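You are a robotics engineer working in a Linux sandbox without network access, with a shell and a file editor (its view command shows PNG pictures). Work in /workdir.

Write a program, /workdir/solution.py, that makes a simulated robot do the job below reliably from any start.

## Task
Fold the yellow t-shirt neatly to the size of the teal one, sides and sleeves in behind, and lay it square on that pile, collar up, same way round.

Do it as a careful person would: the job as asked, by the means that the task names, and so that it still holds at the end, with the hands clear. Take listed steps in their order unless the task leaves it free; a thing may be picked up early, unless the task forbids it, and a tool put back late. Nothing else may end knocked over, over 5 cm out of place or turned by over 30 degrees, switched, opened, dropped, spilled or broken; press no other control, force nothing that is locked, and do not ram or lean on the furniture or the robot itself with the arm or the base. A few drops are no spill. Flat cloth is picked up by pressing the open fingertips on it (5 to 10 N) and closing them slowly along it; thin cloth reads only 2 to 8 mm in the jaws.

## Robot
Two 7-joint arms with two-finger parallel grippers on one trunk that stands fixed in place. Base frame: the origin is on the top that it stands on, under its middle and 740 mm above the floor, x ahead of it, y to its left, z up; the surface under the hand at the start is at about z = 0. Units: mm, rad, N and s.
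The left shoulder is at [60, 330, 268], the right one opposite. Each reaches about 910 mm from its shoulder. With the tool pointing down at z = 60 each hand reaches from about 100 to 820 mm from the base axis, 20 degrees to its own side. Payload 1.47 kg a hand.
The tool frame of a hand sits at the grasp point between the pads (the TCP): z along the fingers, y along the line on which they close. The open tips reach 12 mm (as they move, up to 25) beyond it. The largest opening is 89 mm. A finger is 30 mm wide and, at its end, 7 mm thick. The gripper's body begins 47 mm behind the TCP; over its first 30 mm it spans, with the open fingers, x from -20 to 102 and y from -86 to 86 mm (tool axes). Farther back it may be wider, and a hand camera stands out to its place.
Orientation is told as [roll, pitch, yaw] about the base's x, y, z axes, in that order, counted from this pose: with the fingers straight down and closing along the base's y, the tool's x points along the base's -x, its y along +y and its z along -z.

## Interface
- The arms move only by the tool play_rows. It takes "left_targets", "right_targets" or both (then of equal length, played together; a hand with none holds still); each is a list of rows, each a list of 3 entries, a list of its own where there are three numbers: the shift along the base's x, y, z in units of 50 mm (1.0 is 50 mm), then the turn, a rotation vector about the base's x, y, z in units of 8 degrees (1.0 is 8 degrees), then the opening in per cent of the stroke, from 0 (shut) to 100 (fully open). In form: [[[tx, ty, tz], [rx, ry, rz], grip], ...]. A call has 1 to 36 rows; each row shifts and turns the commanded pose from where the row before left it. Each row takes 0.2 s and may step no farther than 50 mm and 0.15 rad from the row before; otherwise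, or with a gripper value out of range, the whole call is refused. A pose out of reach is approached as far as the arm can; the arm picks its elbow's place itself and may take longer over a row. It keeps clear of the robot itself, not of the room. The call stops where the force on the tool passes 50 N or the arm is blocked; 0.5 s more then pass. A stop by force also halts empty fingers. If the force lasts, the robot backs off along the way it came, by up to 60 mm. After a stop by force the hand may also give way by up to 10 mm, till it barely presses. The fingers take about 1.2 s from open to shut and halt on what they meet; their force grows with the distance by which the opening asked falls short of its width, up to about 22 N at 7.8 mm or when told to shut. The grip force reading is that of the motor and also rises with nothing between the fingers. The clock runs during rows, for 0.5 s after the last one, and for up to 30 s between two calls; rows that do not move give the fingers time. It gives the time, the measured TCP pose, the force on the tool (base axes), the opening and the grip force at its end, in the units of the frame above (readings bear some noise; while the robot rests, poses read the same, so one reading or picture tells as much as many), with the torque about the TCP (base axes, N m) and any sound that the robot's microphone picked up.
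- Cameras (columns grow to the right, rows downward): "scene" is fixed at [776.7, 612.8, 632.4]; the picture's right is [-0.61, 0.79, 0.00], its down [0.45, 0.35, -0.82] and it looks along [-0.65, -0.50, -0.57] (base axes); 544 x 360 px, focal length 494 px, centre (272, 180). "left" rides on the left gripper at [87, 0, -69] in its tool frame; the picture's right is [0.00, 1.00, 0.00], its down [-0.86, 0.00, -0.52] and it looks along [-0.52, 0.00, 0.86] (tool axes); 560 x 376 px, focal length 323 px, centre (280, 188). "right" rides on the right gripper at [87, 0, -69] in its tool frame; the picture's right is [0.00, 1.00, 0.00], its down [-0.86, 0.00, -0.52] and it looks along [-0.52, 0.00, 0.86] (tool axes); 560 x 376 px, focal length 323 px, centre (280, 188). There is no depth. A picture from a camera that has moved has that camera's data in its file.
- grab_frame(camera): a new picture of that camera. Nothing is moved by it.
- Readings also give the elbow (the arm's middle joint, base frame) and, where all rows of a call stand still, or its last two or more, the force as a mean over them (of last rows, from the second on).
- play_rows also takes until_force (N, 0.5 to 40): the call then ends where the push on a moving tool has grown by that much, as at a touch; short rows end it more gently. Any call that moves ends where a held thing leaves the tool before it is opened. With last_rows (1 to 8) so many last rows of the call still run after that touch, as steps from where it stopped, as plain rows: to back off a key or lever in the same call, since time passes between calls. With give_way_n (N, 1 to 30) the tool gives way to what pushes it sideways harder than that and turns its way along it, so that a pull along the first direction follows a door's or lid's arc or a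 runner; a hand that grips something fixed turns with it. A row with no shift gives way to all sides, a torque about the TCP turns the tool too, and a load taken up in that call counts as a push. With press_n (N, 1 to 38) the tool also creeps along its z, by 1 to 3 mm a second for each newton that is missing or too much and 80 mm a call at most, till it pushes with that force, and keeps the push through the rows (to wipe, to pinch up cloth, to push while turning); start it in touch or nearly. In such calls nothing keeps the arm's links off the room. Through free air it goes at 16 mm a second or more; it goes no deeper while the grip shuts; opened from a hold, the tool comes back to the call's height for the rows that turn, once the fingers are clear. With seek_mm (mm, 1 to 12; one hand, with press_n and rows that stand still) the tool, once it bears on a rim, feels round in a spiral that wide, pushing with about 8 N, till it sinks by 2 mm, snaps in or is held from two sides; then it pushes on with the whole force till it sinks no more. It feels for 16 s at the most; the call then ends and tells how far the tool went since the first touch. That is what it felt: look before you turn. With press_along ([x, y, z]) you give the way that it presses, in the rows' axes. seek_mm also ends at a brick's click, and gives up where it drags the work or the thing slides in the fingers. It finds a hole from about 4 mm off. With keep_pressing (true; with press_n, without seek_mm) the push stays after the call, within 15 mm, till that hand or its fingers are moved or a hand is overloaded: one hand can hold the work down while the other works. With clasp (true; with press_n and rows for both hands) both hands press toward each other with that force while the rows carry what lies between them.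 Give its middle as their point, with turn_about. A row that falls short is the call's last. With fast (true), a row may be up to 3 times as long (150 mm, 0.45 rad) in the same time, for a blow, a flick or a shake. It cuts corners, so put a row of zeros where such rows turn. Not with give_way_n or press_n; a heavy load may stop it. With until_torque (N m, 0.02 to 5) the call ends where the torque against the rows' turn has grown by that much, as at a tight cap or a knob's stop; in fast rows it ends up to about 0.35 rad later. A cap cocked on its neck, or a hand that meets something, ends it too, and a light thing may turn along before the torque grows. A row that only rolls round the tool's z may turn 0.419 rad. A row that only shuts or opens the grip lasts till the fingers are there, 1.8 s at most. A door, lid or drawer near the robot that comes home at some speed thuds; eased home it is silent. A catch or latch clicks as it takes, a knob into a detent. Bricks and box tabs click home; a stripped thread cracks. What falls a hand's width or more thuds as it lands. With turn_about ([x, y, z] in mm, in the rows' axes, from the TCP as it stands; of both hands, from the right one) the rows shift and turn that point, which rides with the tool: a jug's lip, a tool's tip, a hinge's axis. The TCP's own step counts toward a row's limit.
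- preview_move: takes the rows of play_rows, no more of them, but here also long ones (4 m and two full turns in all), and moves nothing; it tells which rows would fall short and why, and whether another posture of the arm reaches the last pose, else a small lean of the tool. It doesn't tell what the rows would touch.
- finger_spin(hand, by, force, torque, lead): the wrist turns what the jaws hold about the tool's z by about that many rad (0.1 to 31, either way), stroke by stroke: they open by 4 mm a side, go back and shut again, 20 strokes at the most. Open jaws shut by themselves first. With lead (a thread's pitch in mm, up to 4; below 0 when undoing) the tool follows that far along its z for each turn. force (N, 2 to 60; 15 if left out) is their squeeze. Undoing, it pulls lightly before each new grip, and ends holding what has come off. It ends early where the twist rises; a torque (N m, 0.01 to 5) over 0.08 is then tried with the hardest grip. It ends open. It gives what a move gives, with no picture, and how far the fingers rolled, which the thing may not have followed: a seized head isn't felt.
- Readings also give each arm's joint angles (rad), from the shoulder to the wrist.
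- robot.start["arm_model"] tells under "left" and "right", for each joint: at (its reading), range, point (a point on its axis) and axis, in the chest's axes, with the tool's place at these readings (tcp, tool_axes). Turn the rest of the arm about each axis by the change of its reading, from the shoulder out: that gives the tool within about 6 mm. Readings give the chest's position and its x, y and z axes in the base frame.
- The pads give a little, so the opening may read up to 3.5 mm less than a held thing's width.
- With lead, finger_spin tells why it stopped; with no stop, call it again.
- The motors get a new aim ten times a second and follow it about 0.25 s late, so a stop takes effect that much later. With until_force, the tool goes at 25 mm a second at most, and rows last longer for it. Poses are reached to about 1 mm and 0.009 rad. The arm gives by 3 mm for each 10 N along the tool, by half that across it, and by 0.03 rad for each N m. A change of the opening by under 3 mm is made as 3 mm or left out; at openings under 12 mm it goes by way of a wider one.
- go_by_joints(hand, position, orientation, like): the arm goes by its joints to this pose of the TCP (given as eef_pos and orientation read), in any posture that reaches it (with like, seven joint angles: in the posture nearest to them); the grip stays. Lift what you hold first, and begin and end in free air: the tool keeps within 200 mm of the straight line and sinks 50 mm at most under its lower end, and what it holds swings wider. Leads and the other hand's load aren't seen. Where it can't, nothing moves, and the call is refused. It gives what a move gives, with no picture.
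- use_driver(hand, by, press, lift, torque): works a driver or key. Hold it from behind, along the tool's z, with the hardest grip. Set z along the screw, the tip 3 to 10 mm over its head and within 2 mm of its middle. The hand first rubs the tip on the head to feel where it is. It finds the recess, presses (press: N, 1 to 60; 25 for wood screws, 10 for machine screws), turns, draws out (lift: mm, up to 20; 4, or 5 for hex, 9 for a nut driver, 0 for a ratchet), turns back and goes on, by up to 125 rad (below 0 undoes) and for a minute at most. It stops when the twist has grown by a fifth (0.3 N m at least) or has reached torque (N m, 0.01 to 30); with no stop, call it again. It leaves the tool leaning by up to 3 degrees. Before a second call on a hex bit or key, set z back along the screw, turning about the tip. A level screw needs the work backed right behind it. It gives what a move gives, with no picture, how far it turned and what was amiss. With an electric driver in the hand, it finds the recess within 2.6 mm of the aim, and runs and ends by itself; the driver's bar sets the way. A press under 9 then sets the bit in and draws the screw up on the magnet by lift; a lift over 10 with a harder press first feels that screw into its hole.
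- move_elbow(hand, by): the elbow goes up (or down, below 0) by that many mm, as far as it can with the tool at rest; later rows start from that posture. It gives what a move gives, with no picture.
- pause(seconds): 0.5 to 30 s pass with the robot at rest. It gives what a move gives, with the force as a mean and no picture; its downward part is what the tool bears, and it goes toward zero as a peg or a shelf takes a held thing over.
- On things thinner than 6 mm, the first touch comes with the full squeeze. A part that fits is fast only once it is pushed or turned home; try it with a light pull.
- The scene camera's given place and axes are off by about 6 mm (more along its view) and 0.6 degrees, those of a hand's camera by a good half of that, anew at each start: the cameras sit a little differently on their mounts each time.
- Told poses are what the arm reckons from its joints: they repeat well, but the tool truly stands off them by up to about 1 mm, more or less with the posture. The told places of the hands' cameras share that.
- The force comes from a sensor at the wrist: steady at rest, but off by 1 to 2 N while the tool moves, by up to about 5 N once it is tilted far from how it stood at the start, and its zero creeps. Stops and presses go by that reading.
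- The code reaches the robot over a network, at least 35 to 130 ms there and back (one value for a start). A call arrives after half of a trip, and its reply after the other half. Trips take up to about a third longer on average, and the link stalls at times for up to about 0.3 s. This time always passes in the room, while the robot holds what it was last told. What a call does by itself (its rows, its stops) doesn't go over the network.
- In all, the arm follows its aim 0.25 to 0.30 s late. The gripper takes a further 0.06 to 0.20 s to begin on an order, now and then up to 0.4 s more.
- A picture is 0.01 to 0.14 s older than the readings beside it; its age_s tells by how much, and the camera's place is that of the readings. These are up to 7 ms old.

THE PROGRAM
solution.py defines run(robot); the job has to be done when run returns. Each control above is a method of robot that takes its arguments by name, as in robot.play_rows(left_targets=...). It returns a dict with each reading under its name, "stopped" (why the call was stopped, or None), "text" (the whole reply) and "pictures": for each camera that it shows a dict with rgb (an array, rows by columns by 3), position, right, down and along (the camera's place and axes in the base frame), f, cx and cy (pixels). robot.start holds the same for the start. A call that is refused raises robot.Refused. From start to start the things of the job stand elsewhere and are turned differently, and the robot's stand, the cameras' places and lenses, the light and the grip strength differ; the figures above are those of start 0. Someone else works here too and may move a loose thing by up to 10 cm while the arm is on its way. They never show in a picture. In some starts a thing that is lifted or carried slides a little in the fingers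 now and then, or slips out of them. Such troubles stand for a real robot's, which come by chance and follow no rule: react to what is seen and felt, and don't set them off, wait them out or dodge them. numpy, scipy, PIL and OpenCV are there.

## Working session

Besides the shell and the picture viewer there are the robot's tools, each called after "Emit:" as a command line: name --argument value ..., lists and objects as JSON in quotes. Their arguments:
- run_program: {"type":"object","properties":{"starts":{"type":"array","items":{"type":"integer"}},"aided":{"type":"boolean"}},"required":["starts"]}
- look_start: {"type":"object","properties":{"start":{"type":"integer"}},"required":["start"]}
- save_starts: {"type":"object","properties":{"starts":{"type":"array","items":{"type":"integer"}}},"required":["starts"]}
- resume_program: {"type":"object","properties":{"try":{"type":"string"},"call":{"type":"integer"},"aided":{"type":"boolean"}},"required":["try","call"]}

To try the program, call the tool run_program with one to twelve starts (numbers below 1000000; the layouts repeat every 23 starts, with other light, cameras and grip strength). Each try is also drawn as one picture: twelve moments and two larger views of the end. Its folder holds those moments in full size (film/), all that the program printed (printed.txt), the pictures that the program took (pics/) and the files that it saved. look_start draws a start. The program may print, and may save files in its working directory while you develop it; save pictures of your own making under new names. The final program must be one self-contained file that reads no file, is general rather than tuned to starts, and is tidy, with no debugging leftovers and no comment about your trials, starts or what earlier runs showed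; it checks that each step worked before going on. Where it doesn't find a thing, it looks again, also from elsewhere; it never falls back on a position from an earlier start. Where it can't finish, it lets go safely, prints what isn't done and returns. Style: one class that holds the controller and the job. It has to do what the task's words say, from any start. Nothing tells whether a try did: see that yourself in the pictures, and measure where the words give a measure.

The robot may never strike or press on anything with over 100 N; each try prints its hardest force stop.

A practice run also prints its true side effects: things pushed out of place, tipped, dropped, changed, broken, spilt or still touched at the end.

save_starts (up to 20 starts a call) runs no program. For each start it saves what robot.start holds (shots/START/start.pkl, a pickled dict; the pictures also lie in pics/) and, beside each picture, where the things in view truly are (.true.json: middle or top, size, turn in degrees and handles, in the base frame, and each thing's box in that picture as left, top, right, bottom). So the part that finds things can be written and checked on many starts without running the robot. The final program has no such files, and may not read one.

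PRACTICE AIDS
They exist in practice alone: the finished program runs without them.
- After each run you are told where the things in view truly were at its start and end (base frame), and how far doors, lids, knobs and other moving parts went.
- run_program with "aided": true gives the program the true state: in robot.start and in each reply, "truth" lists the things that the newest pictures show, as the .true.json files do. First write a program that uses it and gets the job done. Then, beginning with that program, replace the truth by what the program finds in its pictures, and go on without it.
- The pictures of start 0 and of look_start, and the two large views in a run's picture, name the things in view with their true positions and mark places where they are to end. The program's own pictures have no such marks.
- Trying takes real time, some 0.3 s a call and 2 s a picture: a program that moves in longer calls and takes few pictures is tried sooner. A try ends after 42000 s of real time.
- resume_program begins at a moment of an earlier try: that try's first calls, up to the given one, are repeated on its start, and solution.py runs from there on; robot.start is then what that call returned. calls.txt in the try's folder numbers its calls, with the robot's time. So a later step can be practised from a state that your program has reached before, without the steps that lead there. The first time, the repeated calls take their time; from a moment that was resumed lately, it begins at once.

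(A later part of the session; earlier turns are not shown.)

View /workdir/view/starts0.png

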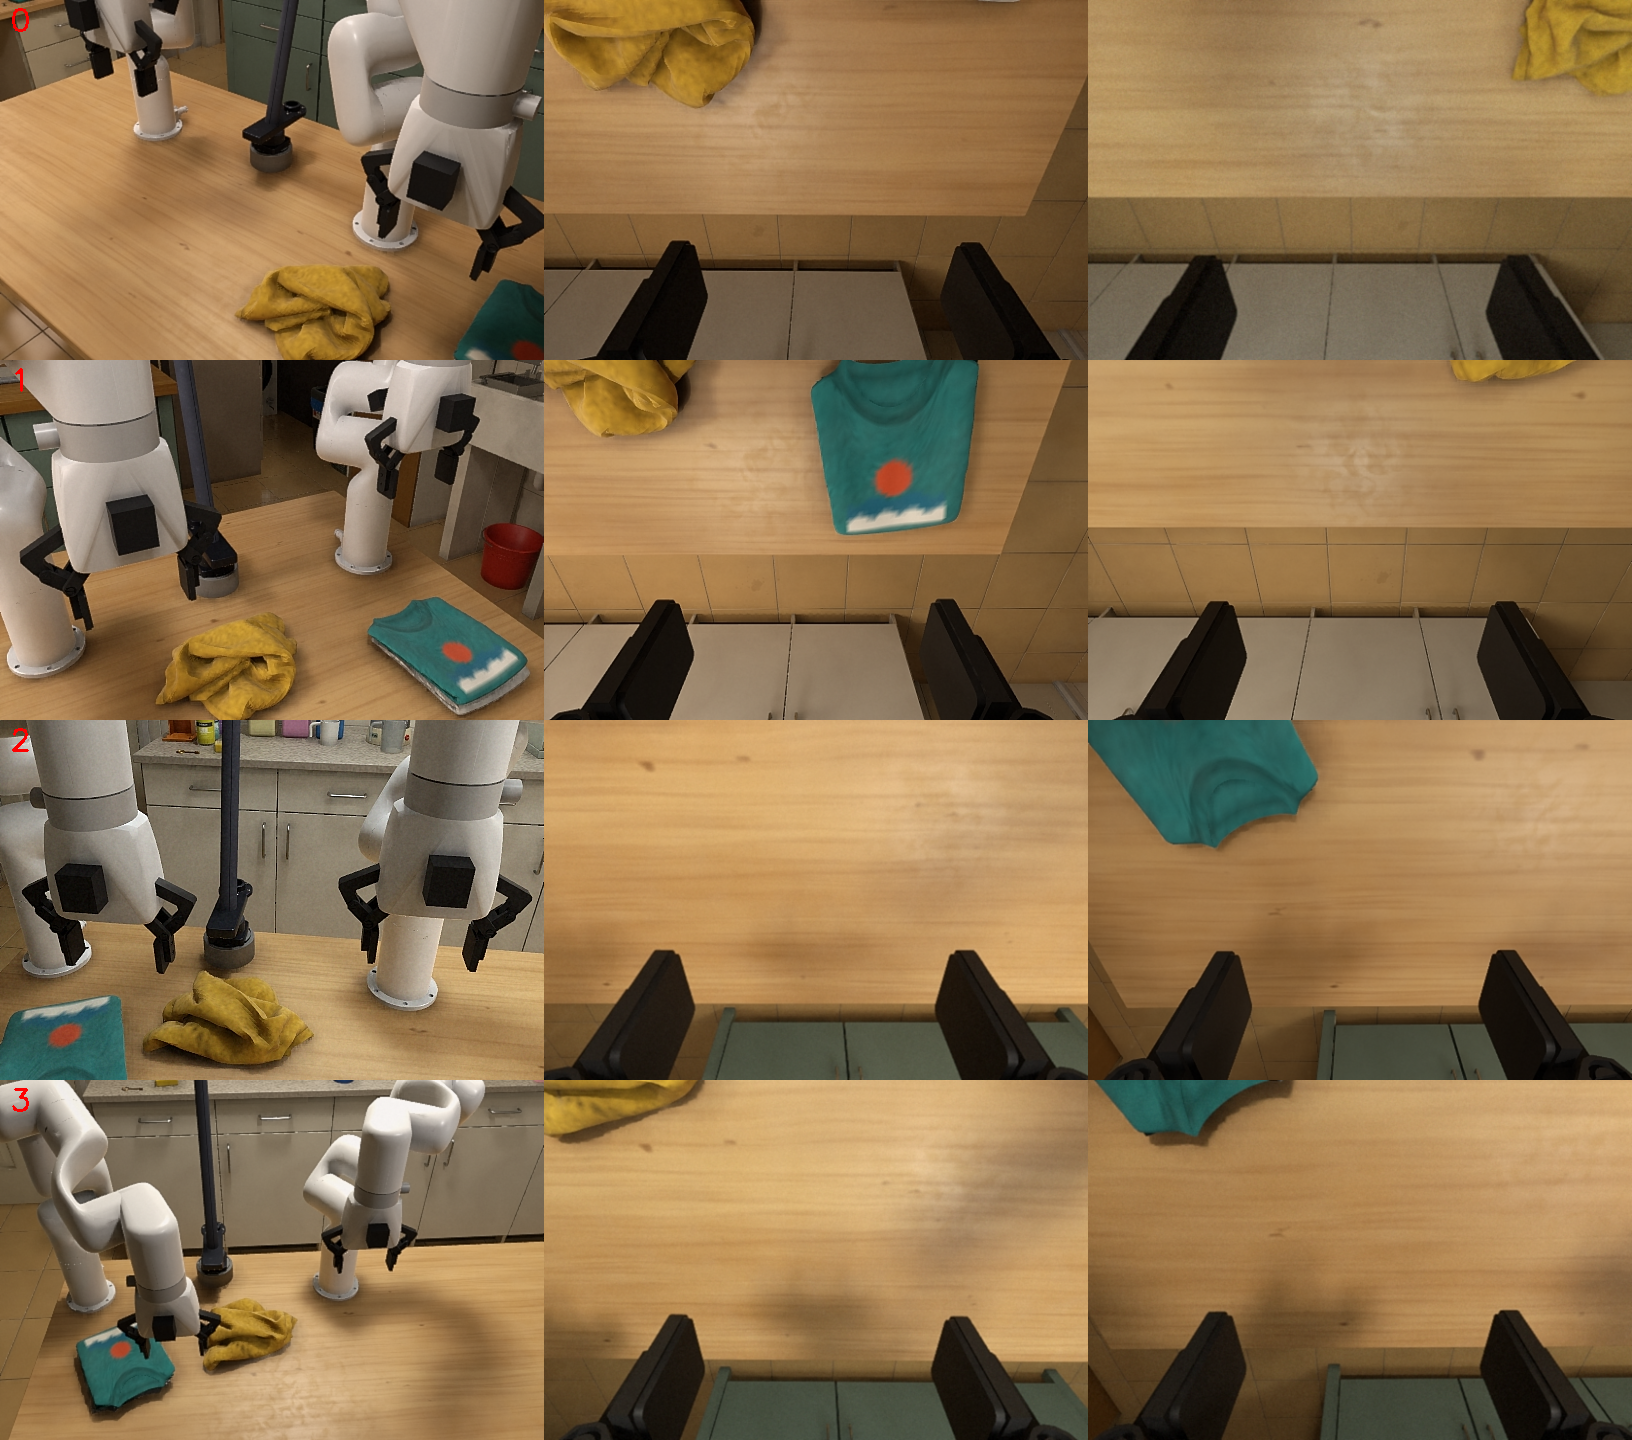

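View /workdir/view/starts4.png

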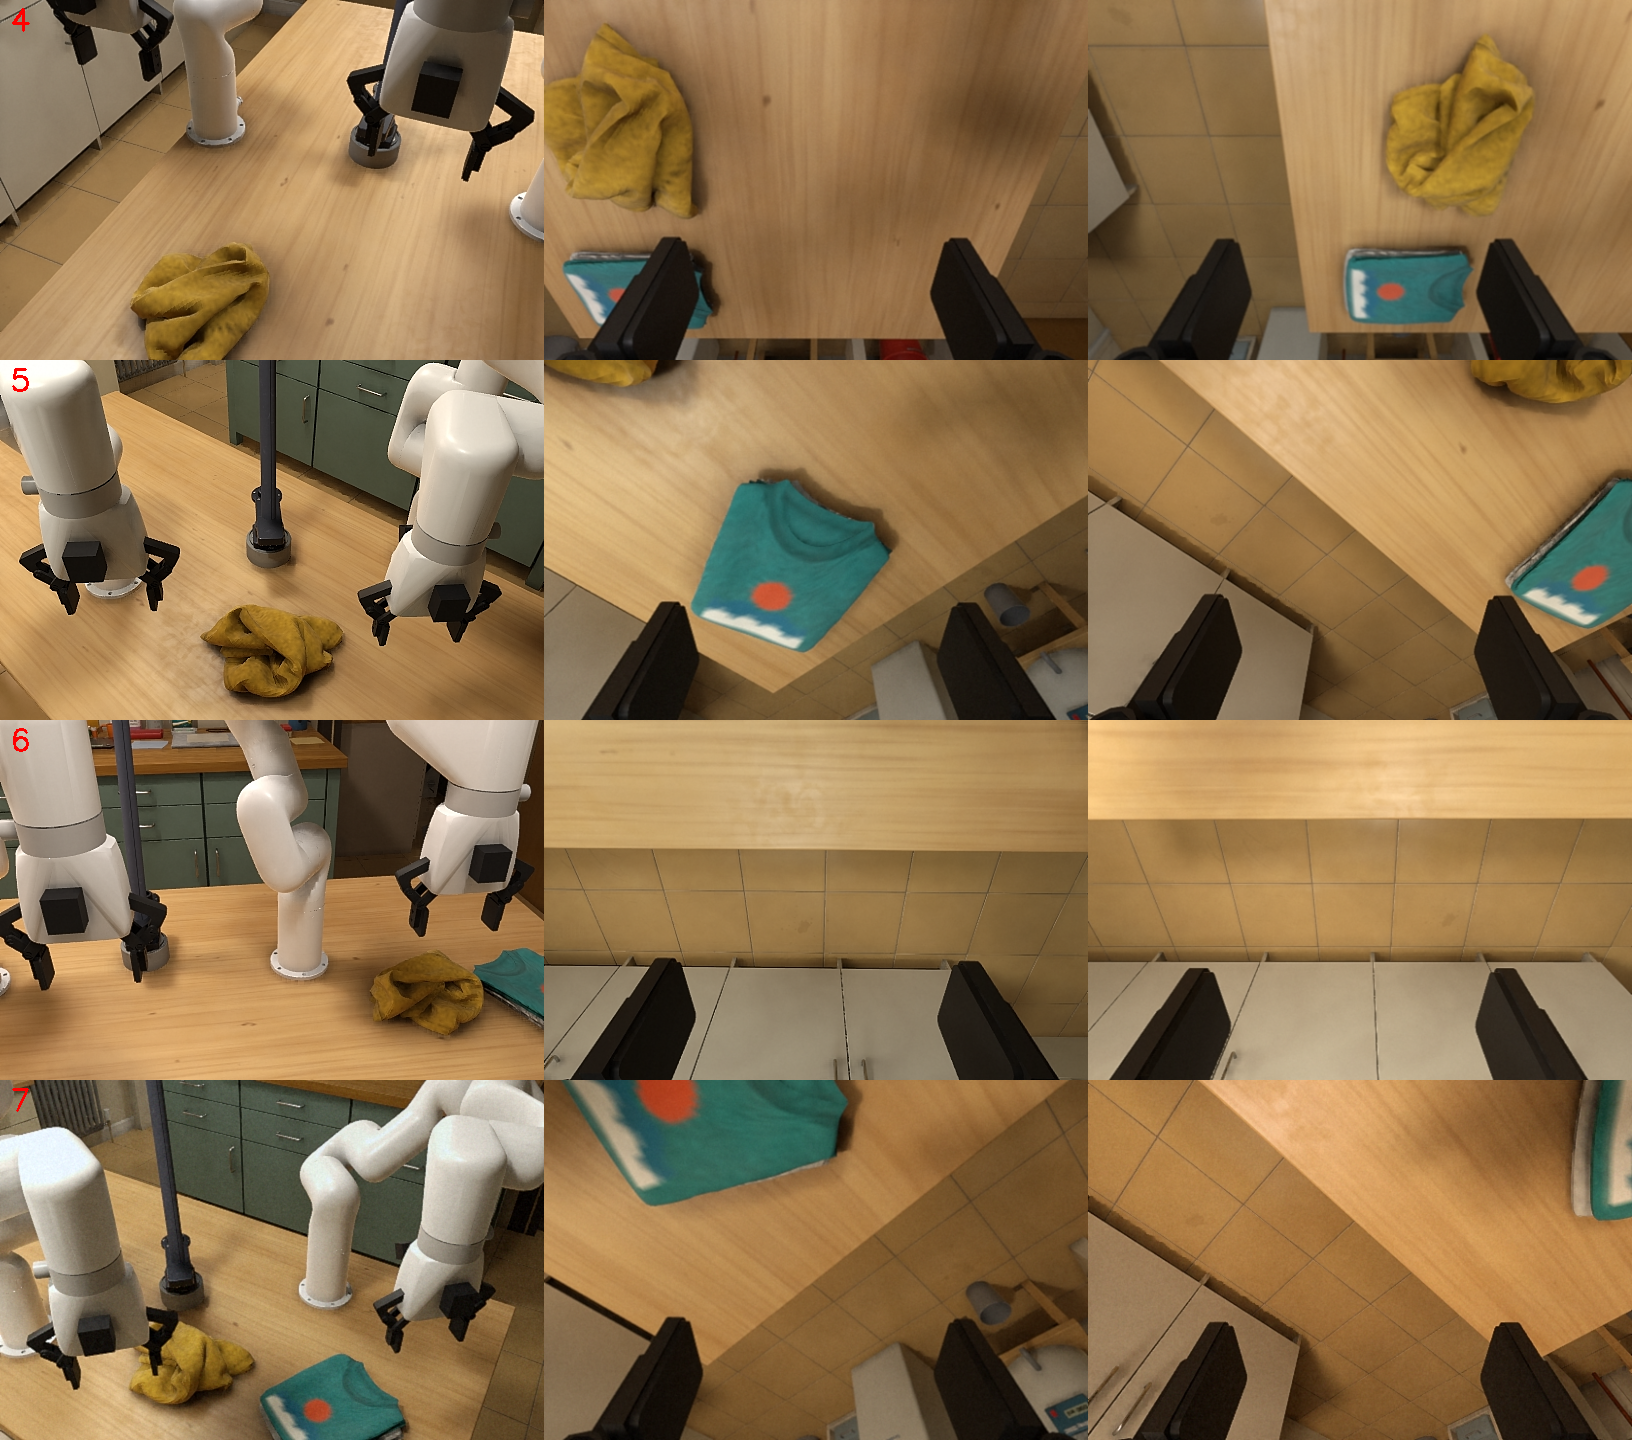

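View /workdir/view/starts8.png

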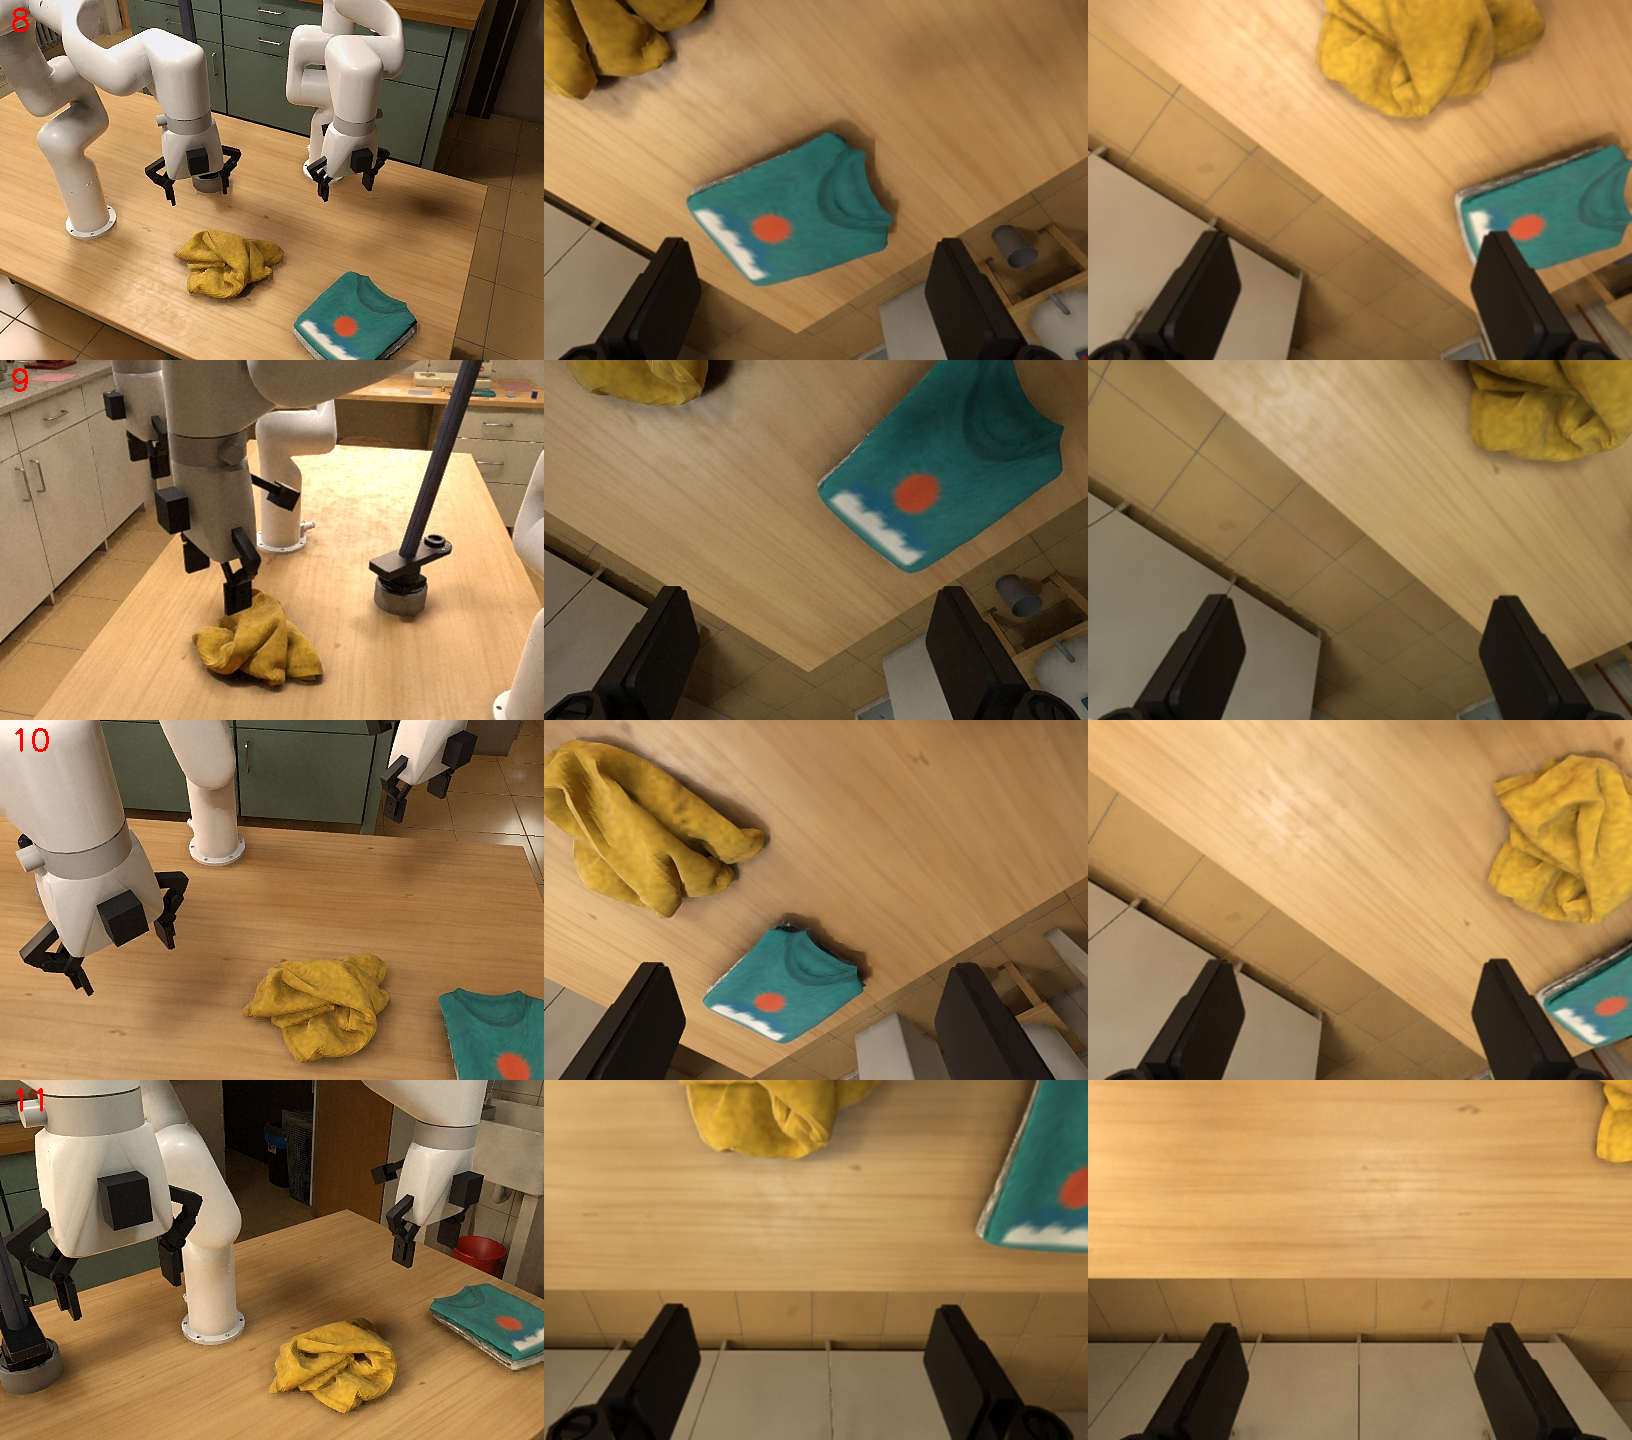

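View /workdir/view/starts12.png

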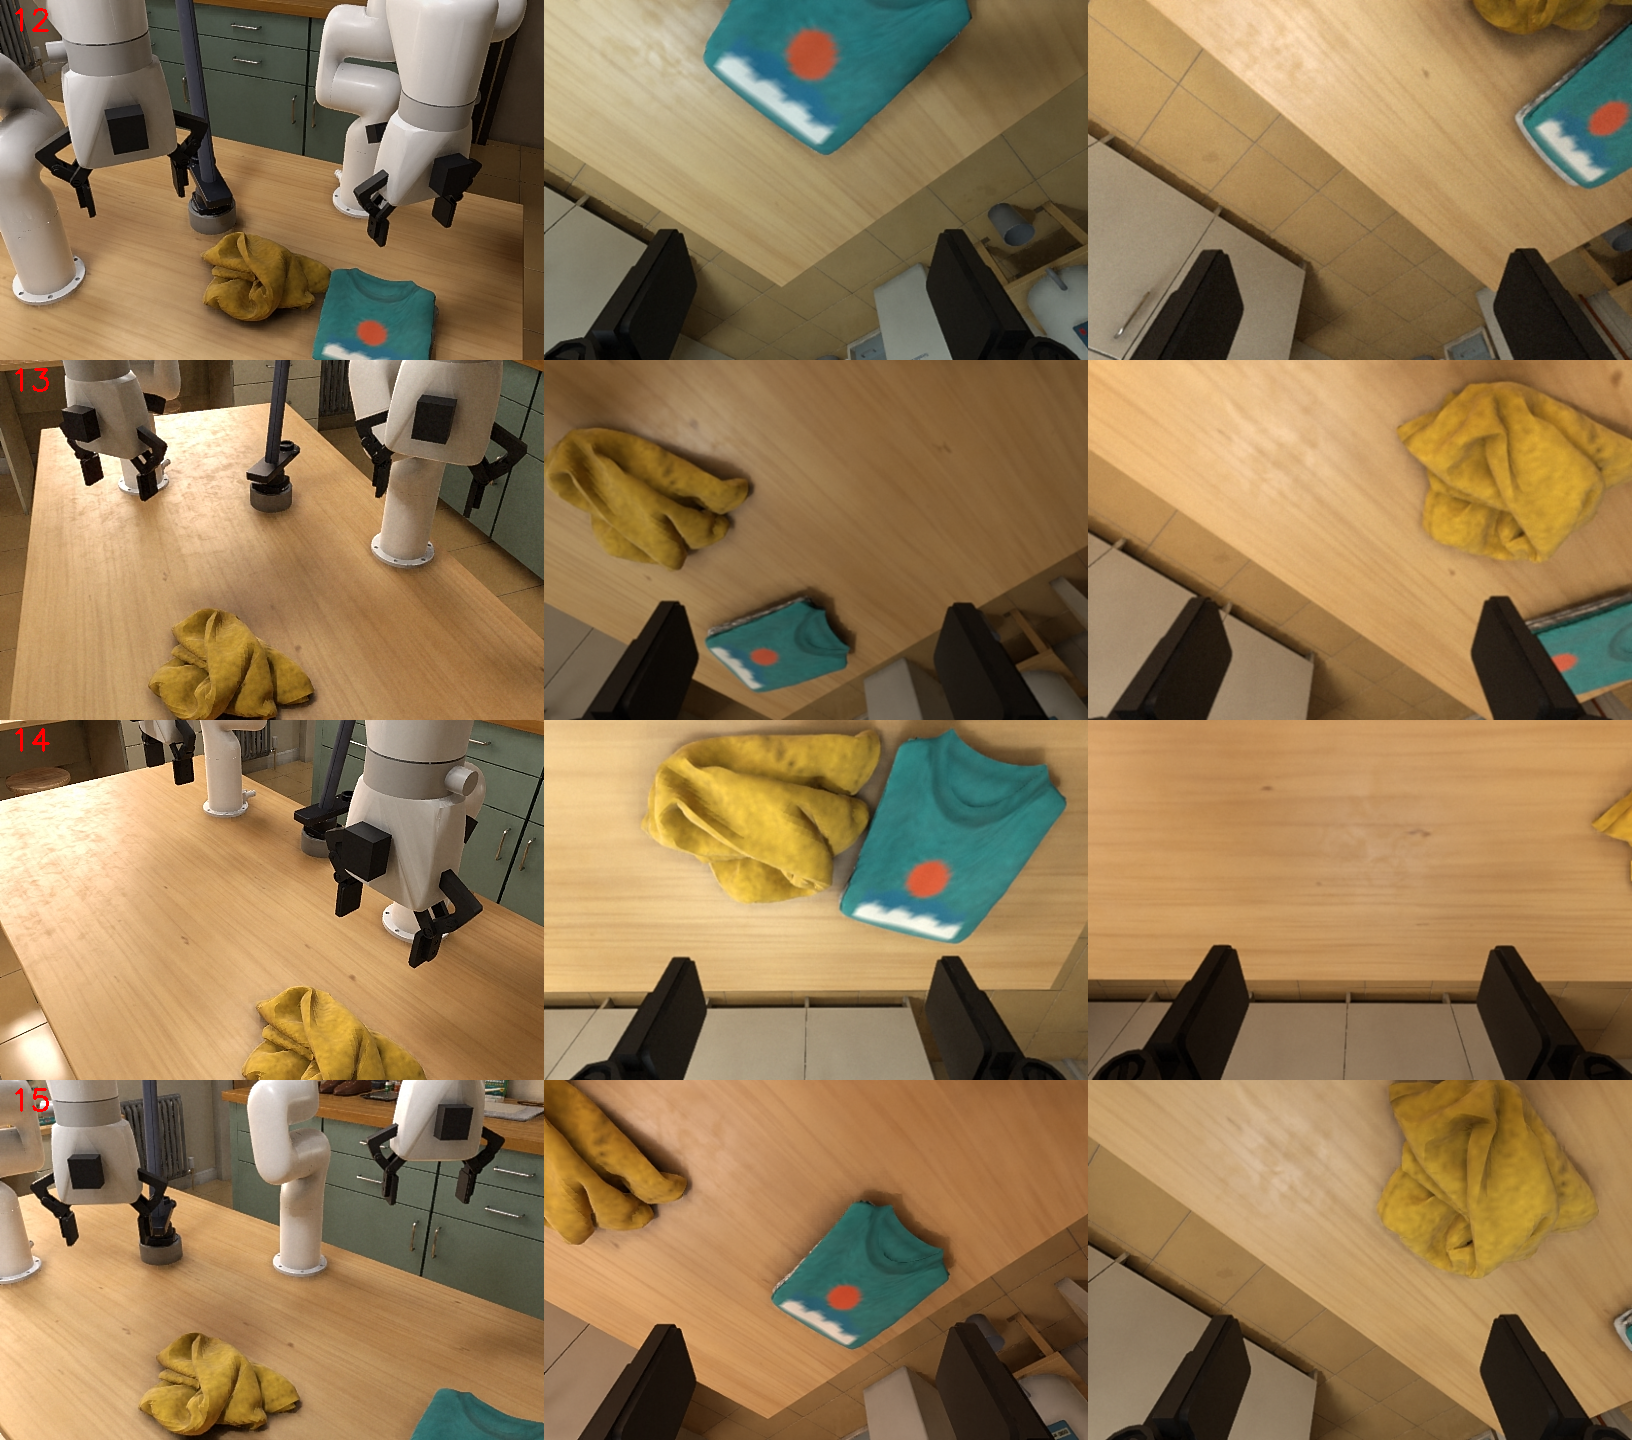

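View /workdir/view/starts16.png

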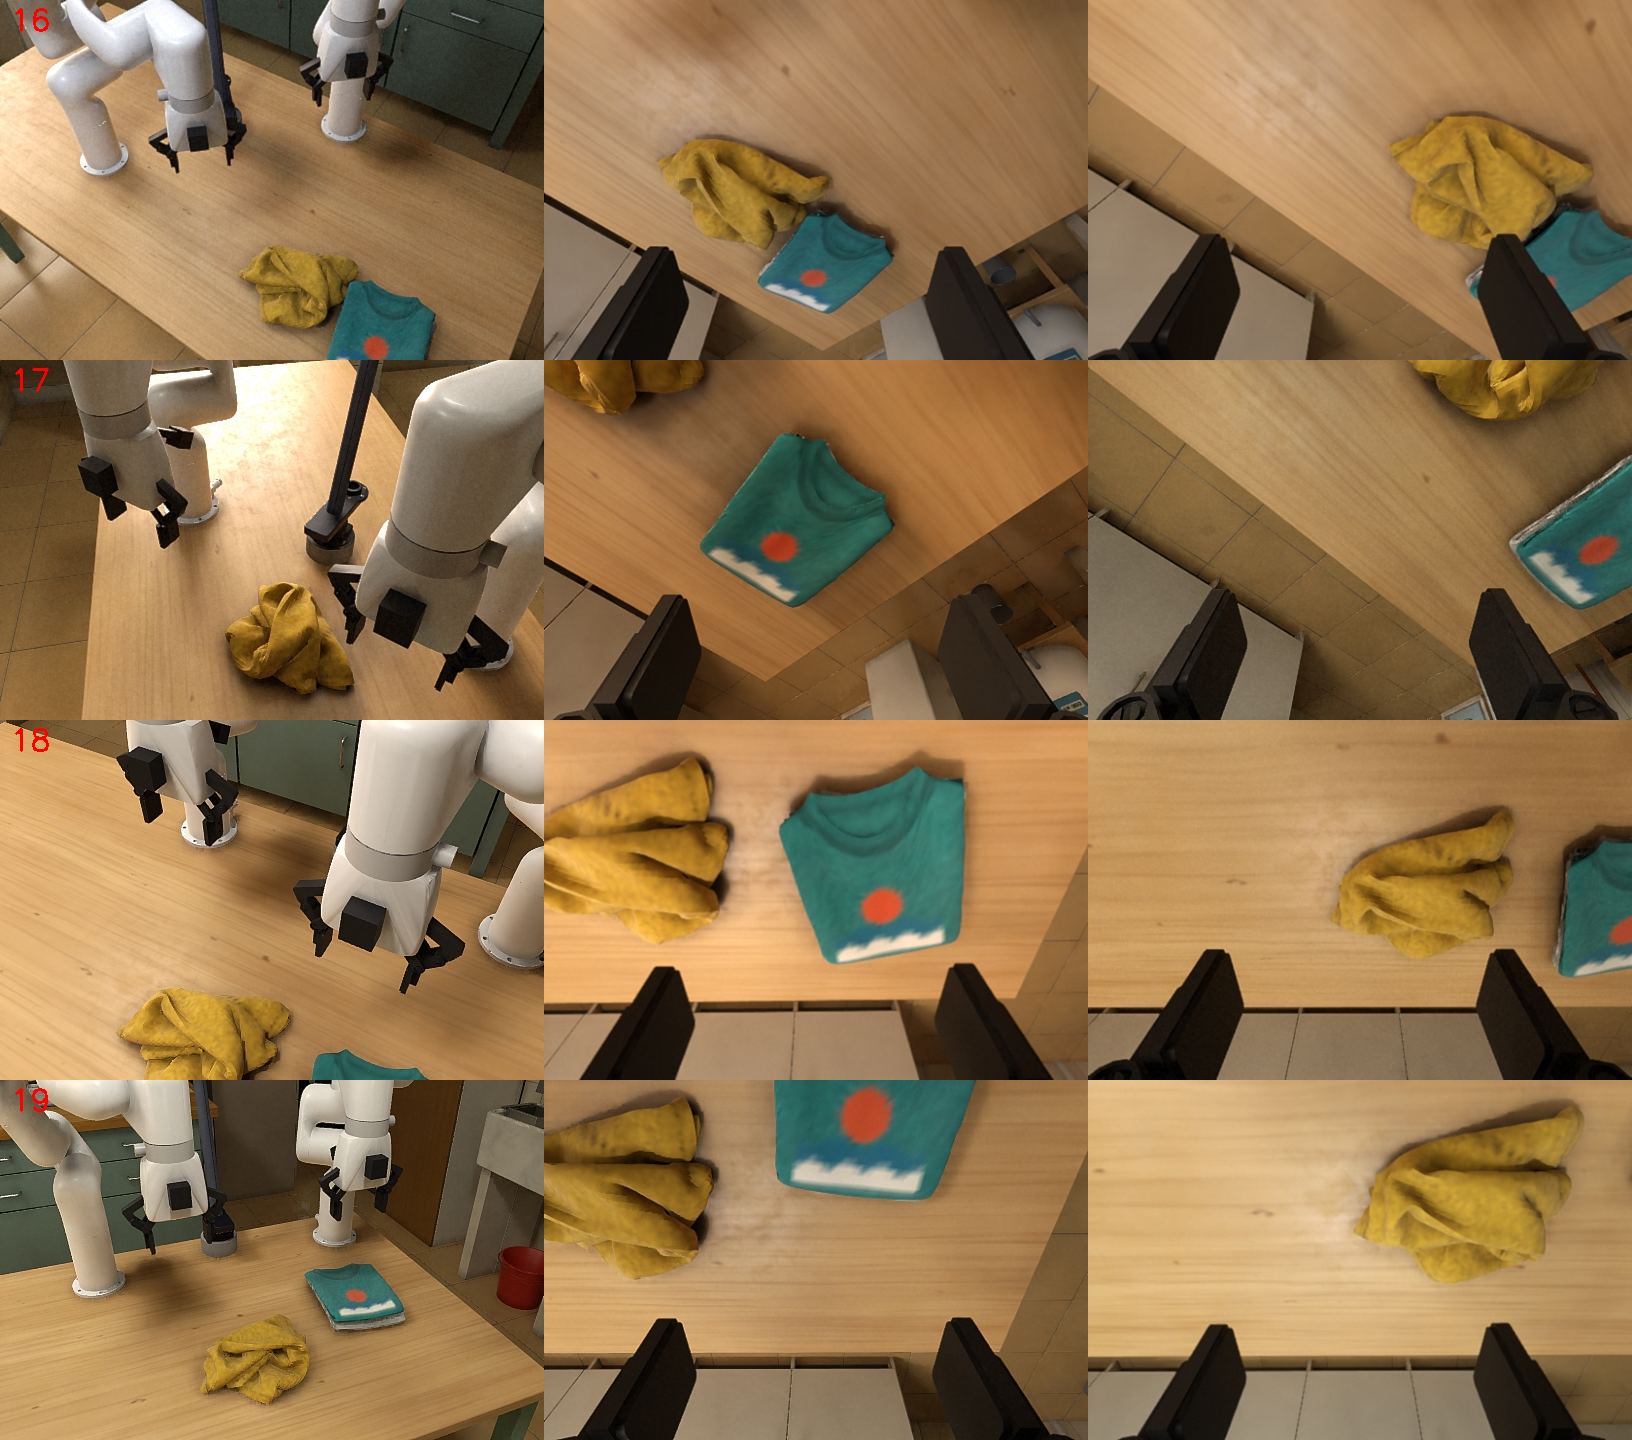

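View /workdir/view/starts20.png

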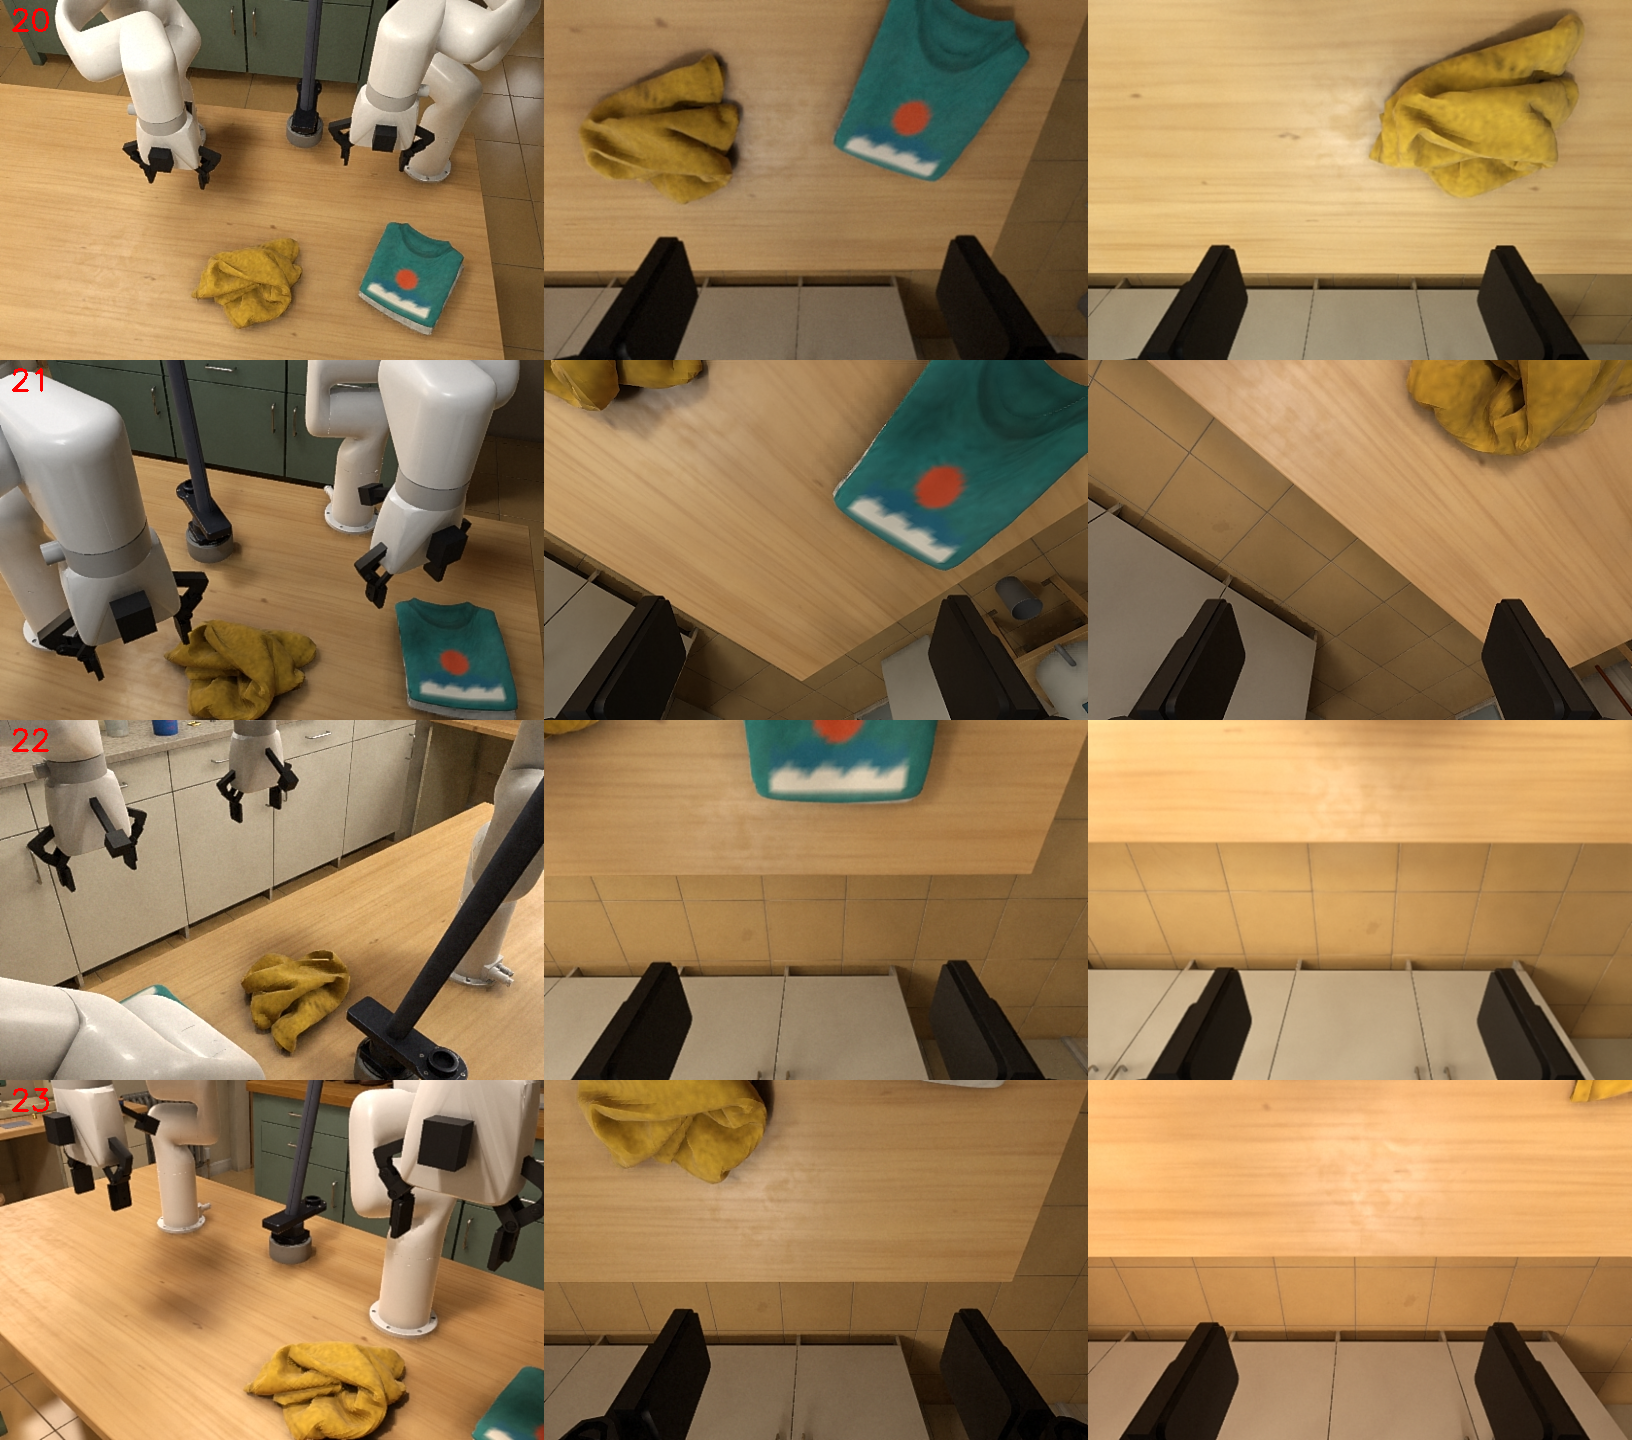

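```bash
cd /workdir; python3 -c "
import mujoco,numpy,scipy,cv2,PIL
print(mujoco.__version__,numpy.__version__,scipy.__version__,cv2.__version__,PIL.__version__)
print(cv2.getBuildInformation()[:2500])
"; df -h /workdir /tmp
```

```text
3.10.0 2.3.5 1.16.1 4.12.0 12.3.0

General configuration for OpenCV 4.12.0 =====================================
  Version control:               4.12.0

  Platform:
    Timestamp:                   2025-07-04T16:39:24Z
    Host:                        Linux 6.8.0-1029-azure x86_64
    CMake:                       4.0.2
    CMake generator:             Unix Makefiles
    CMake build tool:            /bin/gmake
    Configuration:               Release
    Algorithm Hint:              ALGO_HINT_ACCURATE

  CPU/HW features:
    Baseline:                    SSE SSE2 SSE3
      requested:                 SSE3
    Dispatched code generation:  SSE4_1 SSE4_2 AVX FP16 AVX2 AVX512_SKX
      SSE4_1 (17 files):         + SSSE3 SSE4_1
      SSE4_2 (1 files):          + SSSE3 SSE4_1 POPCNT SSE4_2
      AVX (9 files):             + SSSE3 SSE4_1 POPCNT SSE4_2 AVX
      FP16 (0 files):            + SSSE3 SSE4_1 POPCNT SSE4_2 AVX FP16
      AVX2 (37 files):           + SSSE3 SSE4_1 POPCNT SSE4_2 AVX FP16 AVX2 FMA3
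      AVX512_SKX (6 files):      + SSSE3 SSE4_1 POPCNT SSE4_2 AVX FP16 AVX2 FMA3 AVX_512F AVX512_COMMON AVX512_SKX

  C/C++:
    Built as dynamic libs?:      NO
    C++ standard:                11
    C++ flags (Release):         -Wl,-strip-all   -fsigned-char -W -Wall -Wreturn-type -Wnon-virtual-dtor -Waddress -Wsequence-point -Wformat -Wformat-security -Wmissing-declarations -Wundef -Winit-self -Wpointer-arith -Wshadow -Wsign-promo -Wuninitialized -Wsuggest-override -Wno-delete-non-virtual-dtor -Wno-comment -Wimplicit-fallthrough=3 -Wno-strict-overflow -fdiagnostics-show-option -pthread -fomit-frame-pointer -ffunction-sections -fdata-sections  -msse3 -fvisibility=hidden -fvisibility-inlines-hidden -O3 -DNDEBUG  -DNDEBUG
    C++ flags (Debug):           -Wl,-strip-all   -fsigned-char -W -Wall -Wreturn-type -Wnon-virtual-dtor -Waddress -Wsequence-point -Wformat -Wformat-security -Wmissing-declarations -Wundef -Winit-self -Wpointer-arith -Wshadow -Wsign-promo -Wuninitialized -Wsuggest-override -Wno-delete-non-virtual-dtor -Wno-comment -Wimplicit-fallthrough=3 -Wno-strict-overflow -fdiagnostics-show-option -pthread -fomit-frame-pointer -ffunction-sections -fdata-sections  -msse3 -fvisibility=hidden -fvisibility-inlines-hidden -g  -O0 -DDEBUG -D_DEBUG
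    C flags (Release):           -Wl,-strip-all   -fsigned-char -W -Wall -Wreturn-type -Waddress
Filesystem      Size  Used Avail Use% Mounted on
/dev/vda        252G  1.4G   80G   2% /
/dev/vda        252G  1.4G   80G   2% /
```

```bash
cd /workdir; cat > base.py <<'EOF'
import time
import numpy as np
import cv2
from scipy.spatial.transform import Rotation as Rot

DOWN = np.diag([-1.0, 1.0, -1.0])
HANDS = ("left", "right")


def tool(yaw=0.0, pitch=0.0, roll=0.0):
    return Rot.from_euler("xyz", [roll, pitch, yaw], degrees=True).as_matrix() @ DOWN


class Base:
    def __init__(self, robot):
        self.robot = robot
        self.r = robot.start
        self.grip = {h: (100.0 if self.r[h + "_gripper_width"] > 20 else 0.0) for h in HANDS}
        self.t0 = time.time()
        self.n = 0

    def pos(self, h):
        return np.array(self.r[h + "_eef_pos"], float)

    def rot(self, h):
        return Rot.from_euler("xyz", self.r[h + "_orientation"]).as_matrix() @ DOWN

    def log(self, tag=""):
        r = self.r
        print(f"[{time.time()-self.t0:6.1f} | {r['time']:6.1f}] {tag} stop={r['stopped']}", flush=True)
        for h in HANDS:
            print("    ", h, r[h + "_eef_pos"], r[h + "_orientation"], "F", r[h + "_contact_force"], "w", r[h + "_gripper_width"], r[h + "_grasp_force"])
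        for t in r.get("truth", []) or []:
            if "yellow" in t["name"]:
                print("     T", {k: v for k, v in t.items() if k not in ("box", "name")})

    def play(self, rows, **kw):
        args = {h + "_targets": v for h, v in rows.items()}
        self.r = self.robot.play_rows(**args, **kw)
        for h, v in rows.items():
            self.grip[h] = v[-1][2]
        return self.r

    def path(self, paths, step=45.0, turn=0.14, hold=0, **kw):
        """paths: hand -> list of (pos, R or None, grip or None); all of the same length"""
        rows = {h: [] for h in paths}
        cur = {h: (self.pos(h), self.rot(h), self.grip[h]) for h in paths}
        for k in range(len(next(iter(paths.values())))):
            seg = {}
            n = 1
            for h in paths:
                p, R, g = (list(paths[h][k]) + [None, None])[:3]
                p = cur[h][0] if p is None else np.array(p, float)
                R = cur[h][1] if R is None else R
                g = cur[h][2] if g is None else g
                d = p - cur[h][0]
                w = Rot.from_matrix(R @ cur[h][1].T).as_rotvec()
                n = max(n, int(np.ceil(np.linalg.norm(d) / step)), int(np.ceil(np.linalg.norm(w) / turn)))
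                seg[h] = (d, w, g)
                cur[h] = (p, R, g)
            for h, (d, w, g) in seg.items():
                rows[h] += [[(d / n / 50).tolist(), (np.degrees(w) / n / 8).tolist(), float(g)]] * n
        for h in rows:
            rows[h] += [[[0, 0, 0], [0, 0, 0], rows[h][-1][2]]] * hold
        total = len(next(iter(rows.values())))
        for i in range(0, total, 36):
            self.play({h: v[i:i + 36] for h, v in rows.items()}, **kw)
            if self.r["stopped"]:
                break
        return self.r

    def go(self, h, p=None, R=None, g=None, **kw):
        return self.path({h: [(p, R, g)]}, **kw)

    def look(self, cam, name=None):
        r = self.robot.grab_frame(camera=cam)
        if "truth" in r:
            self.r["truth"] = r["truth"]
        return r["pictures"][cam]
EOF
cat > exp.py <<'EOF'

def run(robot):
    import os
    b = Base(robot)
    print(os.getcwd(), os.listdir("."), [m for m in dir(robot) if not m.startswith("_")])
    b.log("start")
    y = [t for t in robot.start["truth"] if "yellow" in t["name"]][0]
    c = np.array(y["centre"])
    b.path({"left": [([300, 200, 500], tool(0, 31))], "right": [([300, -200, 500], tool(0, 31))]})
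    b.log("up")
    print(b.r["text"], b.r.keys(), b.r["pictures"].keys())
    b.look("left"); b.log("look")
    b.look("right"); b.log("look")
    b.go("right", [c[0], c[1], 120], tool(0))
    b.log("over")
    b.go("right", [c[0], c[1], 0], until_force=5)
    b.log("touch")
    print(b.r["text"])
    b.path({"right": [(None, None, 0)]}, hold=3)
    b.log("shut")
    b.go("right", [c[0], c[1], 300])
    b.log("lift")
    b.go("right", [380, -100, 650])
    b.log("lift")
    b.look("scene"); b.log("look")
    robot.pause(seconds=2); b.log("pause")
    print(robot.preview_move(right_targets=[[[0, 0, 2], [0, 0, 0], 0]] * 4)["text"])
EOF
cat base.py exp.py > solution.py
```

```text
(no output)
```

Emit:
run_program --starts '[20]' --aided true

```text
start 20: the program ran to its end; ended at 20 s after 11 calls; force stops 0; side effects: dried tee is still touched; picture: runs/004_start20/film.png
truly, at the start (base frame, mm): yellow t-shirt middle [456.0, -63.0, 26.0], its own corners (two of the hem, then the upper outer ends) [[437.0, -59.0, 1.0], [479.0, -111.0, 1.0], [505.0, -144.0, 5.0], [380.0, 1.0, 1.0]], the middle of its top edge [472.0, -177.0, 1.0], 24% lying open; folded teal t-shirt middle [392.0, 281.0, 31.0], turned 68.0 degrees; folded white t-shirt middle [398.0, 284.0, 10.0], turned 66.0 degrees
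truly, at the end (base frame, mm): yellow t-shirt middle [392.0, -87.0, 535.0], its own corners (two of the hem, then the upper outer ends) [[369.0, -90.0, 537.0], [413.0, -87.0, 480.0], [440.0, -120.0, 488.0], [325.0, -66.0, 492.0]], the middle of its top edge [400.0, -151.0, 459.0], 16% lying open
[341.0, 12.0, 9.0], [456.0, -163.0, 2.0], [575.0, -78.0, 6.0], [438.0, 29.0, 7.0]], 'top_z': 60.0, 'own_corners': [[433.0, -57.0, 2.0], [482.0, -87.0, 1.0], [503.0, -123.0, 7.0], [380.0, 1.0, 1.0]], 'lies_open': 0.21, 'neck': [474.0, -159.0, 2.0]}
[ 511.2 |   14.7] lift stop=None
     left [299.8, 199.8, 500.0] [0.0, 0.543, 0.0] F [-0.2, -0.5, 0.5] w 88.8 0.1
     right [451.8, -63.9, 290.0] [-0.004, 0.009, -0.004] F [0.4, -0.1, -0.1] w 17.2 26.5
     T {'centre': [449.0, -59.0, 251.0], 'corners': [[375.0, -92.0, 275.0], [542.0, -103.0, 226.0], [546.0, -34.0, 240.0], [383.0, 8.0, 229.0]], 'top_z': 311.0, 'own_corners': [[426.0, -62.0, 252.0], [471.0, -56.0, 197.0], [497.0, -91.0, 203.0], [380.0, -40.0, 209.0]], 'lies_open': 0.16, 'neck': [457.0, -118.0, 175.0]}
[ 664.2 |   17.1] lift stop=None
     left [299.8, 200.0, 500.0] [0.0, 0.543, 0.0] F [-0.3, -0.4, 0.3] w 88.8 0.0
     right [395.3, -91.9, 574.4] [0.0, 0.009, -0.002] F [0.0, 0.2, -0.4] w 17.2 26.3
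     T {'centre': [392.0, -87.0, 535.0], 'corners': [[318.0, -120.0, 560.0], [485.0, -131.0, 511.0], [496.0, -73.0, 534.0], [301.0, -37.0, 501.0]], 'top_z': 596.0, 'own_corners': [[368.0, -90.0, 537.0], [413.0, -87.0, 480.0], [440.0, -120.0, 488.0], [324.0, -66.0, 492.0]], 'lies_open': 0.16, 'neck': [400.0, -154.0, 460.0]}
[ 670.3 |   17.1] look stop=None
     left [299.8, 200.0, 500.0] [0.0, 0.543, 0.0] F [-0.3, -0.4, 0.3] w 88.8 0.0
     right [395.3, -91.9, 574.4] [0.0, 0.009, -0.002] F [0.0, 0.2, -0.4] w 17.2 26.3
     T {'centre': [392.0, -87.0, 535.0], 'corners': [[318.0, -120.0, 559.0], [484.0, -132.0, 512.0], [489.0, -63.0, 524.0], [302.0, -34.0, 502.0]], 'top_z': 596.0, 'own_corners': [[368.0, -90.0, 537.0], [413.0, -88.0, 480.0], [440.0, -121.0, 488.0], [325.0, -66.0, 492.0]], 'lies_open': 0.16, 'neck': [400.0, -153.0, 460.0]}
[ 793.9 |   17.1] pause stop=None
     left [299.8, 200.0, 500.0] [0.0, 0.543, 0.0] F [-0.3, -0.4, 0.3] w 88.8 0.0
     right [395.3, -91.9, 574.4] [0.0, 0.009, -0.002] F [0.0, 0.2, -0.4] w 17.2 26.3
     T {'centre': [392.0, -87.0, 535.0], 'corners': [[318.0, -120.0, 559.0], [484.0, -132.0, 512.0], [489.0, -63.0, 524.0], [302.0, -34.0, 502.0]], 'top_z': 596.0, 'own_corners': [[368.0, -90.0, 537.0], [413.0, -88.0, 480.0], [440.0, -121.0, 488.0], [325.0, -66.0, 492.0]], 'lies_open': 0.16, 'neck': [400.0, -153.0, 460.0]}
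right hand would fall short: row 1, 2, 3, 4 (row 1: the arm is stretched; short by 100.0 mm and 0.0 rad; no clear posture reaches the last pose from here)
```

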